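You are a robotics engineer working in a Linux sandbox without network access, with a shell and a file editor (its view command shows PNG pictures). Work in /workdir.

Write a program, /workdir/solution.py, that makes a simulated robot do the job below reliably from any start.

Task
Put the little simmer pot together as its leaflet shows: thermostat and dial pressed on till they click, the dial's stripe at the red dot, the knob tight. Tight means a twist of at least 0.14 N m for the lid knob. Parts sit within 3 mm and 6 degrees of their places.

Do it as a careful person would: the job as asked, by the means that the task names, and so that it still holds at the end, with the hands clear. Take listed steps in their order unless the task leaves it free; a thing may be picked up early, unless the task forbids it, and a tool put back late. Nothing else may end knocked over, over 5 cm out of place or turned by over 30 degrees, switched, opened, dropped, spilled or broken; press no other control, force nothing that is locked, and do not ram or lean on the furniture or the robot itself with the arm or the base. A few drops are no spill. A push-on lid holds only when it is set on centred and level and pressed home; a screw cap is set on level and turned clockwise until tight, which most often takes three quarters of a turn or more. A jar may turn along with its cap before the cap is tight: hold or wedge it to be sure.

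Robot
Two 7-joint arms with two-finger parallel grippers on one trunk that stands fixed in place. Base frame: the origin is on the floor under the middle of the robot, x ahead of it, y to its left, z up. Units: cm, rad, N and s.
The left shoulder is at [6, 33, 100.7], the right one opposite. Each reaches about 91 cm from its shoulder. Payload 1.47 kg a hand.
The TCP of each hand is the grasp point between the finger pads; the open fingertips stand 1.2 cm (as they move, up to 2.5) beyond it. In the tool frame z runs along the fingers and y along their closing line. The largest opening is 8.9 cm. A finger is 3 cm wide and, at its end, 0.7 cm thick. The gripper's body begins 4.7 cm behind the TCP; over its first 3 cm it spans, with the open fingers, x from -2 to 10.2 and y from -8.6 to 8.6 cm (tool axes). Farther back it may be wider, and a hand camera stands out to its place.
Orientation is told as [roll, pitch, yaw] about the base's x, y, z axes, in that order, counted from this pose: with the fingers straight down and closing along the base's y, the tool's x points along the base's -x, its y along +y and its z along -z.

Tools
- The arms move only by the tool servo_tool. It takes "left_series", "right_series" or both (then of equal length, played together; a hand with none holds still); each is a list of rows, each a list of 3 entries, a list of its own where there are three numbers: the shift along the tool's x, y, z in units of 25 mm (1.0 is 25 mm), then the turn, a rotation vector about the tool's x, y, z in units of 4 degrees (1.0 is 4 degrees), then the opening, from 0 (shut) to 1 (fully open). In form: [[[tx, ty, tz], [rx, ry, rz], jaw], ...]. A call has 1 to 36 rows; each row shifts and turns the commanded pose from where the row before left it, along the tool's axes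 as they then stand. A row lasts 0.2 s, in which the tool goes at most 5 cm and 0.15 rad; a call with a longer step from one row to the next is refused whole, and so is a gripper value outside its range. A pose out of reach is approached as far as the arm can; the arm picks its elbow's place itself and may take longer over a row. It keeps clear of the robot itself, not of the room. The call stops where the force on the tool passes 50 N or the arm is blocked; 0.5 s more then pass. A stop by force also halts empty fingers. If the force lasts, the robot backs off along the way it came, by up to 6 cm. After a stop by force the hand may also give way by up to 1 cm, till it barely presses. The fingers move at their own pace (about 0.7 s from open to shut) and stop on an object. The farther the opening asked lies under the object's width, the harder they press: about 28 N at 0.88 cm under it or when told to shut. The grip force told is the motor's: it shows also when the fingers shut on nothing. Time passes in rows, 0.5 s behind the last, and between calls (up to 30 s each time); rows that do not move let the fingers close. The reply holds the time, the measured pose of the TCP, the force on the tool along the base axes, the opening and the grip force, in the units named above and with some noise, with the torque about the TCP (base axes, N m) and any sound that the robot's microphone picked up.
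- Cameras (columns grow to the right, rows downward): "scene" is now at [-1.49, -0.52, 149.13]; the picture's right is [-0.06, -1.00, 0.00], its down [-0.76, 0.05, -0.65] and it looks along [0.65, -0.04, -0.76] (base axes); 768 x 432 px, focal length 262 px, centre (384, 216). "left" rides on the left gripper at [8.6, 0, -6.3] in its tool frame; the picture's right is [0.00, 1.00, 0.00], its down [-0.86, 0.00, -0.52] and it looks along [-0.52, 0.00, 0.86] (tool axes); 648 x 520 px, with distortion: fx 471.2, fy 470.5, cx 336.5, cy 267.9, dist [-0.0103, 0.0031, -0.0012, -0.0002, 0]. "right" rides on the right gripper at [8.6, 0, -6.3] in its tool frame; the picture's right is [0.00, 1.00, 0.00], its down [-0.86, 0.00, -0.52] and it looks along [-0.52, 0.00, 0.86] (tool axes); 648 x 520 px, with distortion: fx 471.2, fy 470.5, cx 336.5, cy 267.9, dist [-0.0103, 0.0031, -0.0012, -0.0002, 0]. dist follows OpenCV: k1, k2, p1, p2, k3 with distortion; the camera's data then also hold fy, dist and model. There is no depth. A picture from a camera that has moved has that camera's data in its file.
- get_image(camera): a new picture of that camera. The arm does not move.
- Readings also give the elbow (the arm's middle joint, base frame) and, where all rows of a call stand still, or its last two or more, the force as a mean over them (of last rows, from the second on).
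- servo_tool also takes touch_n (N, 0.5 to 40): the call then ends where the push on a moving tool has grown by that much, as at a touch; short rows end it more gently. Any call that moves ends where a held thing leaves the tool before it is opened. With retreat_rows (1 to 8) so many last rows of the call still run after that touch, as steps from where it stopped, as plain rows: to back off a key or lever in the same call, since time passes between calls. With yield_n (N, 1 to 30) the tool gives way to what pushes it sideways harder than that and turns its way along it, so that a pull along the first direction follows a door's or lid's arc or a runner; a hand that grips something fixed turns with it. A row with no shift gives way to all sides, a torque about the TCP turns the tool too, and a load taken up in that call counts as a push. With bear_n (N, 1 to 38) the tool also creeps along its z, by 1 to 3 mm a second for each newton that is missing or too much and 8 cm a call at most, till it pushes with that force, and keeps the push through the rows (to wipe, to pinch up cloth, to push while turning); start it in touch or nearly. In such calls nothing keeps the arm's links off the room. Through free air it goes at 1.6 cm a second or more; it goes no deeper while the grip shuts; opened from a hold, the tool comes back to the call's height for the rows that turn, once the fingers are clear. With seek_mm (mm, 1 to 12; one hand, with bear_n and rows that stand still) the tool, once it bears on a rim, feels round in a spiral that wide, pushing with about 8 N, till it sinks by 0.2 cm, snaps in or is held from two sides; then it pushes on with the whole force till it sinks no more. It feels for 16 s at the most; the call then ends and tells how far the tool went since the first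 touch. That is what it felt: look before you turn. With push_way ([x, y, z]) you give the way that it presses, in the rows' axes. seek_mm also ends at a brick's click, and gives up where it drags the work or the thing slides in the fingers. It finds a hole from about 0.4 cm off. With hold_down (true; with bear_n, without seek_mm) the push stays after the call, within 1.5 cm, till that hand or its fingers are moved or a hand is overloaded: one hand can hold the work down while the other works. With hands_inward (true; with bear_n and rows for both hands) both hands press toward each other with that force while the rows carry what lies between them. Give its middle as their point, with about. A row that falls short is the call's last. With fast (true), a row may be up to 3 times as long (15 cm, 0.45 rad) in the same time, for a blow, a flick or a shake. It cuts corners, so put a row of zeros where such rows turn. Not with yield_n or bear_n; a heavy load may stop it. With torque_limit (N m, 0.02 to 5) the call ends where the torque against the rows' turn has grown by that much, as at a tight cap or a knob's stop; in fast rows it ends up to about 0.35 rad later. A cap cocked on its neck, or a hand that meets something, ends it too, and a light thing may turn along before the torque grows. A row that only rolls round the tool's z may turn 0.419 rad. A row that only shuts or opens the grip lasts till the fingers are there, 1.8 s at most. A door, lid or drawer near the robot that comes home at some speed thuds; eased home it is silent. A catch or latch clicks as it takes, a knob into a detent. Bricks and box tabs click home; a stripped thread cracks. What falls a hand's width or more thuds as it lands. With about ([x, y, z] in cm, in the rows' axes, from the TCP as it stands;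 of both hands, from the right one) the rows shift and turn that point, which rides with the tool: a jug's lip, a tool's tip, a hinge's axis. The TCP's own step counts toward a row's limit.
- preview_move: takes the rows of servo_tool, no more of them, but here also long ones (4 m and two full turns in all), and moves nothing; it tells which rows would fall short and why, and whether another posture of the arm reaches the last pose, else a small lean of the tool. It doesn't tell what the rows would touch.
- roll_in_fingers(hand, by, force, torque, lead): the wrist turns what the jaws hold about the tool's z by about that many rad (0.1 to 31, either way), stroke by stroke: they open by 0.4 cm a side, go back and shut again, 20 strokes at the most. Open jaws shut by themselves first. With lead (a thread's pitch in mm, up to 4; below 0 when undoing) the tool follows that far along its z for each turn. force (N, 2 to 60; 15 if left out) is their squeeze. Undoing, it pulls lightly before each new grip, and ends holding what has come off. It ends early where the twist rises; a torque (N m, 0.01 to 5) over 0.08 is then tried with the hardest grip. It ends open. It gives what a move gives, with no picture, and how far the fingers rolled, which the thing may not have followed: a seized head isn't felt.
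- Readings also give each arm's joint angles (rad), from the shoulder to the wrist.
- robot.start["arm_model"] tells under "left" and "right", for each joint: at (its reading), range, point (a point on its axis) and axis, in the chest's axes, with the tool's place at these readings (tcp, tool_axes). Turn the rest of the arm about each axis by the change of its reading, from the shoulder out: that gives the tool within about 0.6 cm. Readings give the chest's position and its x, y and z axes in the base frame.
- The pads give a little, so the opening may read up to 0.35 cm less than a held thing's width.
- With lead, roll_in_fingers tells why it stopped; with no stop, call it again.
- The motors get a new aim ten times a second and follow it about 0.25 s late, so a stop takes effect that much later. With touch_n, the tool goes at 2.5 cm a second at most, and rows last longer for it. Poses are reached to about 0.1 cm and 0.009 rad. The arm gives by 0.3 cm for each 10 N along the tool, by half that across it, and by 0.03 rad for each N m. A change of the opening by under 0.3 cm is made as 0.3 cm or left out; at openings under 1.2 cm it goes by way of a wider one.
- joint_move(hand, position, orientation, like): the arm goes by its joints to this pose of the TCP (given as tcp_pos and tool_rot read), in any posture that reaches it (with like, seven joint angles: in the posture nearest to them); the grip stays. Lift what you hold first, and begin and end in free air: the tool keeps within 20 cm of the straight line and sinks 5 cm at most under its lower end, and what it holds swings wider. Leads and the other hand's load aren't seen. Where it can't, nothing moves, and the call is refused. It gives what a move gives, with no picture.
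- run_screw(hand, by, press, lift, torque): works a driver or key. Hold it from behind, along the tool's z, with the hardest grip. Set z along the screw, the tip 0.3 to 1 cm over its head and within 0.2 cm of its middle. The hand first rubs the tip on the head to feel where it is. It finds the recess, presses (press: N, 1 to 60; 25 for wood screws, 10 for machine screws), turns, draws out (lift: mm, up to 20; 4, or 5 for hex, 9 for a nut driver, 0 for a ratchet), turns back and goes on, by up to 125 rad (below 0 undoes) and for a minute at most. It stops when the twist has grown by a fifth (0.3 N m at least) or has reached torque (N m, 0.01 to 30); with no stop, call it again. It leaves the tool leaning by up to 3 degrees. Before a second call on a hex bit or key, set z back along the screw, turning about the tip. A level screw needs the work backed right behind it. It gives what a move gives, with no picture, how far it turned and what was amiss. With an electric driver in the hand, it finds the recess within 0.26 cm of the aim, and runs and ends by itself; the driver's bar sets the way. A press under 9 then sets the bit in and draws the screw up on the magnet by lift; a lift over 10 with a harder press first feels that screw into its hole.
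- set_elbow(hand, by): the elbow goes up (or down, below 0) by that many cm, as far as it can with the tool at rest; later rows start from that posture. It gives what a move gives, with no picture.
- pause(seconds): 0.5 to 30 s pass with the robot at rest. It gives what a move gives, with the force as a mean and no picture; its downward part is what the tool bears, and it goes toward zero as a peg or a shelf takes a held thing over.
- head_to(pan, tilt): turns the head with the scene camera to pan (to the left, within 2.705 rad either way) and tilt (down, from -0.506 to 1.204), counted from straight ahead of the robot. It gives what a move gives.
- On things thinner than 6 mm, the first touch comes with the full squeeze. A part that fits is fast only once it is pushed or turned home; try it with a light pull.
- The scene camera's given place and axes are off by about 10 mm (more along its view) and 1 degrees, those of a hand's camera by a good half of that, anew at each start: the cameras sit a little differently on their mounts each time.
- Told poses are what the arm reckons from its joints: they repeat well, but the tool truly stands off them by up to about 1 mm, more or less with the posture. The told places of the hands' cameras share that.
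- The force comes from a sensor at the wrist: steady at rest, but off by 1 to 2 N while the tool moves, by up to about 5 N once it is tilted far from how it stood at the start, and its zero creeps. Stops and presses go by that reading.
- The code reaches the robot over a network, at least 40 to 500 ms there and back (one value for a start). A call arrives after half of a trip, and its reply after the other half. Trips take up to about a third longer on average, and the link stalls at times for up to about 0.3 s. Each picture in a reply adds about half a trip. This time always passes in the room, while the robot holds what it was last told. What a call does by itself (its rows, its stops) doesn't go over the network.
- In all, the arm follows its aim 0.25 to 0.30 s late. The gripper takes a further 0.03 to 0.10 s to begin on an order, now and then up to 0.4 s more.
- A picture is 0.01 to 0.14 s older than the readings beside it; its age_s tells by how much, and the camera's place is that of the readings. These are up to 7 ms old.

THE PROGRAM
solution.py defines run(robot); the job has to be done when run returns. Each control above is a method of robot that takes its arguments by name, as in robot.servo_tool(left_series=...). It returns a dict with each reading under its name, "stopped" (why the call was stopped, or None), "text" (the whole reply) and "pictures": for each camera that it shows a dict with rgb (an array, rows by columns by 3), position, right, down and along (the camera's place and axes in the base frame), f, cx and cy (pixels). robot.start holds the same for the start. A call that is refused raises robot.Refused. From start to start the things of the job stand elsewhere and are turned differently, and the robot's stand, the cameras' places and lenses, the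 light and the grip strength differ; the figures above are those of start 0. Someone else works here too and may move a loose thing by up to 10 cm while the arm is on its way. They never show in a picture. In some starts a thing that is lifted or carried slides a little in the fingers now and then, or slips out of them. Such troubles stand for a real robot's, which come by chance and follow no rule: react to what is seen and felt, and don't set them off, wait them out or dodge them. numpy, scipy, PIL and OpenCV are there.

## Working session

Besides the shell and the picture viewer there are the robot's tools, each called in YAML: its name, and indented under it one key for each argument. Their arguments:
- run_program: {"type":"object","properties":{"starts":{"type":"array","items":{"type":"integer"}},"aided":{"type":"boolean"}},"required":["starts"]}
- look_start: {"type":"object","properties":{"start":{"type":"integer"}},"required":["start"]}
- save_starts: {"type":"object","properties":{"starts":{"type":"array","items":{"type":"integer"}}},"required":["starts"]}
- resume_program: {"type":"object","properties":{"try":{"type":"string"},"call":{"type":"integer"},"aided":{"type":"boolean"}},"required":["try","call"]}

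Start 0 reads:
t: 0.0
left_tcp_pos: [59.59, 24.3, 99.1]
left_tool_rot: [0.0, 0.0, 0.0]
left_force: [0.0, 0.0, 0.0]
left_ft_torque: [0.0, 0.0, 0.0]
left_width: 8.87
left_finger_force: 0.1
left_joint angles: [-0.145, 0.243, 0.346, 1.682, -0.086, 1.229, -2.922]
left_elbow: [18.01, 32.98, 127.88]
right_tcp_pos: [37.02, -12.83, 108.34]
right_tool_rot: [0.0, 0.0, -0.002]
right_force: [0.0, 0.0, 0.0]
right_ft_torque: [0.0, 0.0, 0.0]
right_width: 8.87
right_finger_force: 0.2
right_joint angles: [0.773, -0.37, -0.159, 2.07, -0.058, 1.438, -2.508]
right_elbow: [2.4, -37.58, 129.9]
chest position: [0.01, 0.03, 100.71]
chest axes: [[1.0, -0.0002, 0.0], [0.0002, 1.0, 0.0], [0.0, 0.0, 1.0]]
head pan, tilt: [-0.059, 0.864]
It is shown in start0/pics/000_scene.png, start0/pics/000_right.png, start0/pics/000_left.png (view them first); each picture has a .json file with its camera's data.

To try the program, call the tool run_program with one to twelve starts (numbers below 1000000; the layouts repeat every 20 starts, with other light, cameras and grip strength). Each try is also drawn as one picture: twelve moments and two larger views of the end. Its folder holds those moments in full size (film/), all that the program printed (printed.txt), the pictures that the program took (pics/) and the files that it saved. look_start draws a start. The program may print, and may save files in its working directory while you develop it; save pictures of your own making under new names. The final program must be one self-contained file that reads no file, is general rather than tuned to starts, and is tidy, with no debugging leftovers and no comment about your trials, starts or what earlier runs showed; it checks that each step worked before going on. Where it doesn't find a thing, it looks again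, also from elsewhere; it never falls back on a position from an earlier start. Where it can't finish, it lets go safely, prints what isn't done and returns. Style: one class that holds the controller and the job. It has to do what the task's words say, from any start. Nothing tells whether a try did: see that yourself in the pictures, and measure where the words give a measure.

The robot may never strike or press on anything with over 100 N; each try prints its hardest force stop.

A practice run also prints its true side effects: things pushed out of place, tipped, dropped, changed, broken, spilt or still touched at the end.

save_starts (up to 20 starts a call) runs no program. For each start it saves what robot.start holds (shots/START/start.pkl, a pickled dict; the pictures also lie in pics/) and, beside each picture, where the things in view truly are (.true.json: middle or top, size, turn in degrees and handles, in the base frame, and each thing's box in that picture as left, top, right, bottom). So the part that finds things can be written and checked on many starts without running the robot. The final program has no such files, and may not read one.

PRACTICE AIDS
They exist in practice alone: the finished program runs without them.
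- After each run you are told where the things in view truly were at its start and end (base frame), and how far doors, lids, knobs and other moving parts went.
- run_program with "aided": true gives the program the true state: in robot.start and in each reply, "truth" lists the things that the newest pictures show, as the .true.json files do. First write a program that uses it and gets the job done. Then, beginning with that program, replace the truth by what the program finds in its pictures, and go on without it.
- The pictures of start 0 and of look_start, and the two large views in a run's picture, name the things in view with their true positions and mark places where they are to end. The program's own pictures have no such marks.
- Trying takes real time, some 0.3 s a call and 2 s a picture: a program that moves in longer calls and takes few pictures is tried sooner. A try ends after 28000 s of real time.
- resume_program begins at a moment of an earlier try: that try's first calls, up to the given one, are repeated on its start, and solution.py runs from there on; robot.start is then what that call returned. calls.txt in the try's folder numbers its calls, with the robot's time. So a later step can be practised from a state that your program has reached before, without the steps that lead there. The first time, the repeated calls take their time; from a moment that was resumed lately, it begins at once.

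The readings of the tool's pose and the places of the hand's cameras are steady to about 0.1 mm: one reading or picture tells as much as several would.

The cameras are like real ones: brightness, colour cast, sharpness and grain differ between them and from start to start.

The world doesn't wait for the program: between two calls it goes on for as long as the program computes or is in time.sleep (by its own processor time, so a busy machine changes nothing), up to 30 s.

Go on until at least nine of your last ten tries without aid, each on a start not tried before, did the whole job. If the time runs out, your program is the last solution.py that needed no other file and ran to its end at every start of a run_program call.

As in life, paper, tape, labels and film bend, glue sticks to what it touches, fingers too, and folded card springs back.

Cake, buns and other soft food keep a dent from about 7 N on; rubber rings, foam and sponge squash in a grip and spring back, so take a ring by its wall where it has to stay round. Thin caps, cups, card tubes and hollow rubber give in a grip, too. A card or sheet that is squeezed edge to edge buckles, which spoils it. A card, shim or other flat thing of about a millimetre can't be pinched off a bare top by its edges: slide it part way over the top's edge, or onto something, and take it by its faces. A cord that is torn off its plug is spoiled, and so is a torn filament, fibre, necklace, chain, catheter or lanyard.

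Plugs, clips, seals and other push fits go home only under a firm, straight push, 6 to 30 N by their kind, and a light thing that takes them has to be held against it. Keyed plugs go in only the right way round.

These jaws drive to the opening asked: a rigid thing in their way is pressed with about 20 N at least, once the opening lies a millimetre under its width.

```bash
cd /workdir; ls -laR . | head -50; for f in start0/pics/*.json; do echo $f; cat $f; echo; done; nproc; free -g; python3 -V
```

```text
.:
total 16
drwxr-xr-x  4 agent agent 4096 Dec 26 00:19 .
drwxr-xr-x 22 root  root  4096 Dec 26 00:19 ..
drwxr-xr-x  2 agent agent 4096 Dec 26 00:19 pics
drwxr-xr-x  3 agent agent 4096 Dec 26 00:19 start0

./pics:
total 8
drwxr-xr-x 2 agent agent 4096 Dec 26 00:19 .
drwxr-xr-x 4 agent agent 4096 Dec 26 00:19 ..

./start0:
total 12
drwxr-xr-x 3 agent agent 4096 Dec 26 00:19 .
drwxr-xr-x 4 agent agent 4096 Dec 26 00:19 ..
drwxr-xr-x 2 agent agent 4096 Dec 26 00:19 pics

./start0/pics:
total 1260
drwxr-xr-x 2 agent agent   4096 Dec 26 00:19 .
drwxr-xr-x 3 agent agent   4096 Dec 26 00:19 ..
-rw-r--r-- 1 agent agent    274 Jan  1  1970 000_left.json
-rw-r--r-- 1 agent agent 408145 Jan  1  1970 000_left.png
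-rw-r--r-- 1 agent agent    274 Jan  1  1970 000_right.json
-rw-r--r-- 1 agent agent 367060 Jan  1  1970 000_right.png
-rw-r--r-- 1 agent agent    197 Jan  1  1970 000_scene.json
-rw-r--r-- 1 agent agent 487818 Jan  1  1970 000_scene.png
start0/pics/000_left.json
{"position": [50.86, 24.36, 105.38], "right": [0.0003, 1.0, -0.0011], "down": [0.8558, 0.0003, 0.5173], "along": [0.5173, -0.0011, -0.8558], "f": 471.2, "cx": 336.5, "cy": 267.9, "fy": 470.5, "dist": [-0.0103, 0.0031, -0.0012, -0.0002, 0], "model": "radial", "age_s": 0.101}
start0/pics/000_right.json
{"position": [28.47, -12.81, 114.62], "right": [0.0013, 1.0, -0.0009], "down": [0.856, -0.0007, 0.5169], "along": [0.5169, -0.0015, -0.856], "f": 471.2, "cx": 336.5, "cy": 267.9, "fy": 470.5, "dist": [-0.0103, 0.0031, -0.0012, -0.0002, 0], "model": "radial", "age_s": 0.108}
start0/pics/000_scene.json
{"position": [-1.49, -0.52, 149.13], "right": [-0.0596, -0.9982, 0.0], "down": [-0.7595, 0.0453, -0.6489], "along": [0.6478, -0.0387, -0.7608], "f": 261.6, "cx": 384.0, "cy": 216.0, "age_s": 0.102}
2
               total        used        free      shared  buff/cache   available
Mem:               3           0           3           0           0           3
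Swap:              0           0           0
Python 3.13.15
```

View /workdir/start0/pics/000_scene.png

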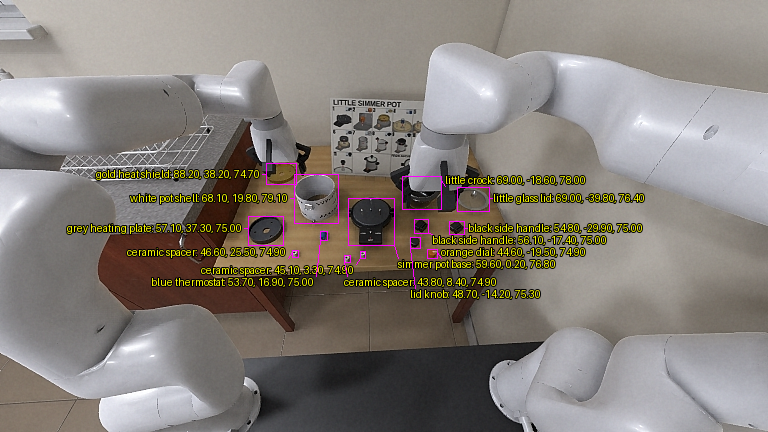

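View /workdir/start0/pics/000_right.png

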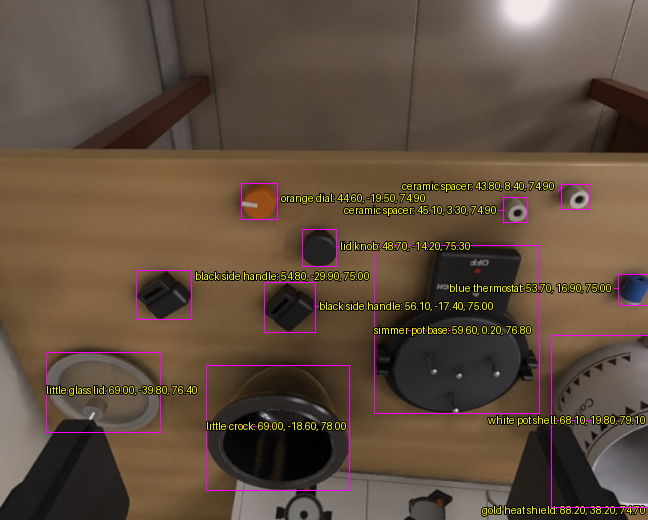

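View /workdir/start0/pics/000_left.png

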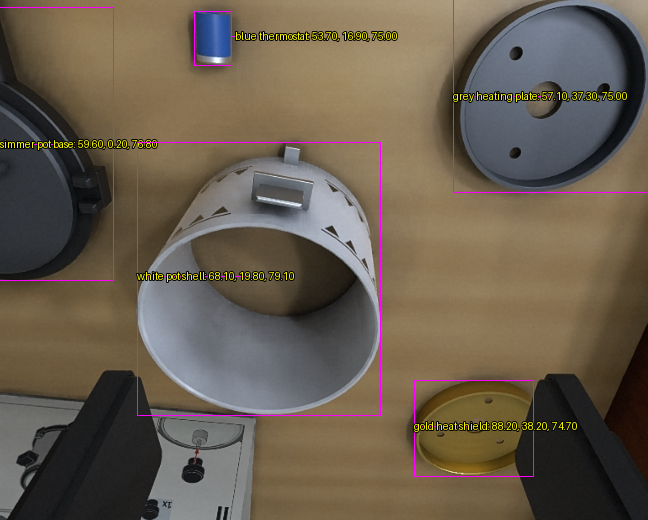

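save_starts:
  starts: [0,1,2,3,4,5,6,7,8,9,10,11,12,13,14,15,16,17,18,19]

```text
shots/0: start.pkl, pics/000_scene.true.json, pics/000_right.true.json, pics/000_left.true.json
shots/1: start.pkl, pics/000_scene.true.json, pics/000_right.true.json, pics/000_left.true.json
shots/2: start.pkl, pics/000_scene.true.json, pics/000_right.true.json, pics/000_left.true.json
shots/3: start.pkl, pics/000_scene.true.json, pics/000_right.true.json, pics/000_left.true.json
shots/4: start.pkl, pics/000_scene.true.json, pics/000_right.true.json, pics/000_left.true.json
shots/5: start.pkl, pics/000_scene.true.json, pics/000_right.true.json, pics/000_left.true.json
shots/6: start.pkl, pics/000_scene.true.json, pics/000_right.true.json, pics/000_left.true.json
shots/7: start.pkl, pics/000_scene.true.json, pics/000_right.true.json, pics/000_left.true.json
shots/8: start.pkl, pics/000_scene.true.json, pics/000_right.true.json, pics/000_left.true.json
shots/9: start.pkl, pics/000_scene.true.json, pics/000_right.true.json, pics/000_left.true.json
shots/10: start.pkl, pics/000_scene.true.json, pics/000_right.true.json, pics/000_left.true.json
shots/11: start.pkl, pics/000_scene.true.json, pics/000_right.true.json, pics/000_left.true.json
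shots/12: start.pkl, pics/000_scene.true.json, pics/000_right.true.json, pics/000_left.true.json
shots/13: start.pkl, pics/000_scene.true.json, pics/000_right.true.json, pics/000_left.true.json
shots/14: start.pkl, pics/000_scene.true.json, pics/000_right.true.json, pics/000_left.true.json
shots/15: start.pkl, pics/000_scene.true.json, pics/000_right.true.json, pics/000_left.true.json
shots/16: start.pkl, pics/000_scene.true.json, pics/000_right.true.json, pics/000_left.true.json
shots/17: start.pkl, pics/000_scene.true.json, pics/000_right.true.json, pics/000_left.true.json
shots/18: start.pkl, pics/000_scene.true.json, pics/000_right.true.json, pics/000_left.true.json
shots/19: start.pkl, pics/000_scene.true.json, pics/000_right.true.json, pics/000_left.true.json
```

look_start:
  start: 1

```text
t: 0.0
left_tcp_pos: [42.72, 17.7, 105.25]
left_tool_rot: [-0.002, -0.002, 0.0]
left_force: [0.0, 0.0, 0.0]
left_ft_torque: [0.0, 0.0, 0.0]
left_width: 8.87
left_finger_force: 0.1
left_joint angles: [0.499, -0.279, -0.091, 2.082, -0.024, 1.337, -2.724]
left_elbow: [3.62, 34.92, 130.3]
right_tcp_pos: [42.56, -18.14, 100.23]
right_tool_rot: [0.0, 0.0, 0.0]
right_force: [0.0, 0.0, 0.0]
right_ft_torque: [0.0, 0.0, 0.0]
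right_width: 8.87
right_finger_force: 0.1
right_joint angles: [0.737, -0.286, -0.314, 2.22, -0.094, 1.197, -2.674]
right_elbow: [4.49, -36.61, 130.19]
chest position: [0.01, -0.0, 100.68]
chest axes: [[1.0, -0.0002, 0.0], [0.0002, 1.0, 0.0], [0.0, 0.0, 1.0]]
head pan, tilt: [-0.099, 0.874]
pictures: runs/002_start1/pics/000_scene.png, runs/002_start1/pics/000_right.png, runs/002_start1/pics/000_left.png
```

```bash
cd /workdir; cat shots/0/pics/000_scene.true.json; echo; python3 -c "
import pickle
d=pickle.load(open('shots/0/start.pkl','rb'))
for k,v in d.items():
    if k=='pictures':
        for c,p in v.items(): print(c,{a:(b if a!='rgb' else b.shape) for a,b in p.items()})
    else: print(k,':',v)
"; pip list 2>/dev/null
```

```text
{"time_s": 0.0, "things": [{"name": "simmer pot base", "centre": [59.6, 0.2, 76.8], "size": [16.8, 21.1, 5.6], "yaw": -93.0, "tilt": 0, "foot_top_z": [74.0, 79.6], "box": [348, 198, 394, 245]}, {"name": "gold heat shield", "centre": [88.2, 38.2, 74.7], "size": [12.2, 12.0, 1.5], "yaw": -159.0, "tilt": 0, "foot_top_z": [74.0, 75.5], "box": [266, 163, 296, 184]}, {"name": "ceramic spacer", "centre": [45.1, 3.3, 74.9], "size": [1.6, 1.6, 1.8], "yaw": 152.0, "tilt": 0, "foot_top_z": [74.0, 75.8], "box": [360, 251, 365, 258]}, {"name": "ceramic spacer", "centre": [43.8, 8.4, 74.9], "size": [1.6, 1.6, 1.8], "yaw": 92.0, "tilt": 0, "foot_top_z": [74.0, 75.8], "box": [344, 255, 350, 262]}, {"name": "ceramic spacer", "centre": [46.6, 25.5, 74.9], "size": [1.6, 1.6, 1.8], "yaw": -47.0, "tilt": 0, "foot_top_z": [74.0, 75.8], "box": [292, 250, 298, 257]}, {"name": "grey heating plate", "centre": [57.1, 37.3, 75.0], "size": [11.2, 11.0, 2.1], "yaw": 11.0, "tilt": 0, "foot_top_z": [74.0, 76.1], "box": [248, 216, 283, 245]}, {"name": "white pot shell",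 "centre": [68.1, 19.8, 79.1], "size": [17.1, 14.0, 10.3], "yaw": -11.0, "tilt": 0, "foot_top_z": [74.0, 84.3], "box": [294, 174, 338, 223]}, {"name": "black side handle", "centre": [56.1, -17.4, 75.0], "size": [3.7, 4.2, 2.0], "yaw": 48.0, "tilt": 0, "foot_top_z": [74.0, 76.0], "box": [414, 219, 428, 233]}, {"name": "black side handle", "centre": [54.8, -29.9, 75.0], "size": [3.7, 4.2, 2.0], "yaw": 34.0, "tilt": 0, "foot_top_z": [74.0, 76.0], "box": [449, 221, 464, 234]}, {"name": "little crock", "centre": [69.0, -18.6, 78.0], "size": [14.8, 14.8, 8.0], "yaw": -94.0, "tilt": 0, "foot_top_z": [74.0, 82.0], "box": [402, 176, 441, 209]}, {"name": "little glass lid", "centre": [69.0, -39.8, 76.4], "size": [12.8, 12.8, 4.8], "yaw": 32.0, "tilt": 0, "foot_top_z": [74.0, 78.8], "box": [457, 187, 489, 211]}, {"name": "blue thermostat", "centre": [53.7, 16.9, 75.0], "size": [2.0, 2.0, 2.6], "yaw": -5.0, "tilt": 90, "foot_top_z": [74.0, 76.0], "box": [320, 231, 327, 240]}, {"name": "lid knob", "centre": [48.7, -14.2, 75.3], "size": [3.2, 3.2, 2.7], "yaw": 21.0, "tilt": 0, "foot_top_z": [74.0, 76.7], "box": [410, 237, 420, 248]}, {"name": "orange dial", "centre": [44.6, -19.5, 74.9], "size": [2.8, 2.8, 1.8], "yaw": -8.0, "tilt": 0, "foot_top_z": [74.0, 75.8], "box": [427, 249, 437, 258]}]}
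stopped : None
text : t: 0.0
left_tcp_pos: [59.59, 24.3, 99.1]
left_tool_rot: [0.0, 0.0, 0.0]
left_force: [0.0, 0.0, 0.0]
left_ft_torque: [0.0, 0.0, 0.0]
left_width: 8.87
left_finger_force: 0.1
left_joint angles: [-0.145, 0.243, 0.346, 1.682, -0.086, 1.229, -2.922]
left_elbow: [18.01, 32.98, 127.88]
right_tcp_pos: [37.02, -12.83, 108.34]
right_tool_rot: [0.0, 0.0, -0.002]
right_force: [0.0, 0.0, 0.0]
right_ft_torque: [0.0, 0.0, 0.0]
right_width: 8.87
right_finger_force: 0.2
right_joint angles: [0.773, -0.37, -0.159, 2.07, -0.058, 1.438, -2.508]
right_elbow: [2.4, -37.58, 129.9]
chest position: [0.01, 0.03, 100.71]
chest axes: [[1.0, -0.0002, 0.0], [0.0002, 1.0, 0.0], [0.0, 0.0, 1.0]]
head pan, tilt: [-0.059, 0.864]
t : 0.0
left_tcp_pos : [59.59, 24.3, 99.1]
left_tool_rot : [0.0, 0.0, 0.0]
left_force : [0.0, 0.0, 0.0]
left_ft_torque : [0.0, 0.0, 0.0]
left_width : 8.87
left_finger_force : 0.1
left_joint angles : [-0.145, 0.243, 0.346, 1.682, -0.086, 1.229, -2.922]
left_elbow : [18.01, 32.98, 127.88]
right_tcp_pos : [37.02, -12.83, 108.34]
right_tool_rot : [0.0, 0.0, -0.002]
right_force : [0.0, 0.0, 0.0]
right_ft_torque : [0.0, 0.0, 0.0]
right_width : 8.87
right_finger_force : 0.2
right_joint angles : [0.773, -0.37, -0.159, 2.07, -0.058, 1.438, -2.508]
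right_elbow : [2.4, -37.58, 129.9]
chest position : [0.01, 0.03, 100.71]
chest axes : [[1.0, -0.0002, 0.0], [0.0002, 1.0, 0.0], [0.0, 0.0, 1.0]]
head pan, tilt : [-0.059, 0.864]
scene {'position': array([ -1.49,  -0.52, 149.13]), 'right': array([-0.0596, -0.9982,  0.    ]), 'down': array([-0.7595,  0.0453, -0.6489]), 'along': array([ 0.6478, -0.0387, -0.7608]), 'f': 261.6, 'cx': 384.0, 'cy': 216.0, 'age_s': 0.102, 'rgb': (432, 768, 3)}
right {'position': array([ 28.47, -12.81, 114.62]), 'right': array([ 1.3e-03,  1.0e+00, -9.0e-04]), 'down': array([ 8.560e-01, -7.000e-04,  5.169e-01]), 'along': array([ 0.5169, -0.0015, -0.856 ]), 'f': 471.2, 'cx': 336.5, 'cy': 267.9, 'fy': 470.5, 'dist': array([-0.0103,  0.0031, -0.0012, -0.0002,  0.    ]), 'model': 'radial', 'age_s': 0.108, 'rgb': (520, 648, 3)}
left {'position': array([ 50.86,  24.36, 105.38]), 'right': array([ 3.0e-04,  1.0e+00, -1.1e-03]), 'down': array([8.558e-01, 3.000e-04, 5.173e-01]), 'along': array([ 0.5173, -0.0011, -0.8558]), 'f': 471.2, 'cx': 336.5, 'cy': 267.9, 'fy': 470.5, 'dist': array([-0.0103,  0.0031, -0.0012, -0.0002,  0.    ]), 'model': 'radial', 'age_s': 0.101, 'rgb': (520, 648, 3)}
arm_model : {'left': {'at': [-0.14504, 0.2433, 0.34523, 1.68337, -0.08639, 1.22941, -2.92151], 'range': [[-3.05433, 3.05433], [-2.02458, 2.05949], [-3.05433, 3.05433], [-0.05236, 3.15905], [-3.05433, 3.05433], [-1.65806, 3.10669], [-3.05433, 3.05433]], 'point': [[6.0, 33.0, 0.0], [6.0, 33.0, 0.0], [12.98, 34.02, 28.44], [17.98, 32.96, 27.25], [52.15, 26.01, 23.08], [52.15, 26.01, 23.08], [59.58, 24.35, 13.38]], 'axis': [[0.0, 0.0, -1.0], [-0.1445, 0.9895, 0.0], [-0.2383, -0.0348, -0.9706], [0.1889, 0.9786, -0.0815], [-0.9198, 0.2054, 0.3342], [0.2179, 0.976, -0.0002], [-0.0006, 0.0004, 1.0]], 'slides': [False, False, False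, False, False, False, False], 'tcp': [59.58, 24.35, -1.6], 'tool_axes': [[-1.0, -0.0004, -0.0006], [-0.0004, 1.0, -0.0004], [0.0006, -0.0004, -1.0]]}, 'right': {'at': [0.7737, -0.37071, -0.159, 2.06996, -0.05794, 1.4385, -2.50769], 'range': [[-3.05433, 3.05433], [-2.02458, 2.05949], [-3.05433, 3.05433], [-0.05236, 3.15905], [-3.05433, 3.05433], [-1.65806, 3.10669], [-3.05433, 3.05433]], 'point': [[6.0, -33.0, 0.0], [6.0, -33.0, 0.0], [-1.59, -40.42, 27.31], [2.44, -37.63, 29.19], [30.9, -17.31, 32.33], [30.9, -17.31, 32.33], [37.03, -12.81, 22.63]], 'axis': [[0.0, 0.0, 1.0], [-0.6988, 0.7153, 0.0], [-0.2591, -0.2531, 0.9321], [-0.5845, 0.8094, 0.0573], [0.7992, 0.5864, -0.1321], [-0.5916, 0.8062, -0.0001], [0.0, -0.0001, -1.0]], 'slides': [False, False, False, False, False, False, False], 'tcp': [37.03, -12.81, 7.65], 'tool_axes': [[-1.0, 0.0008, 0.0], [0.0008, 1.0, -0.0001], [0.0, -0.0001, -1.0]]}}
```

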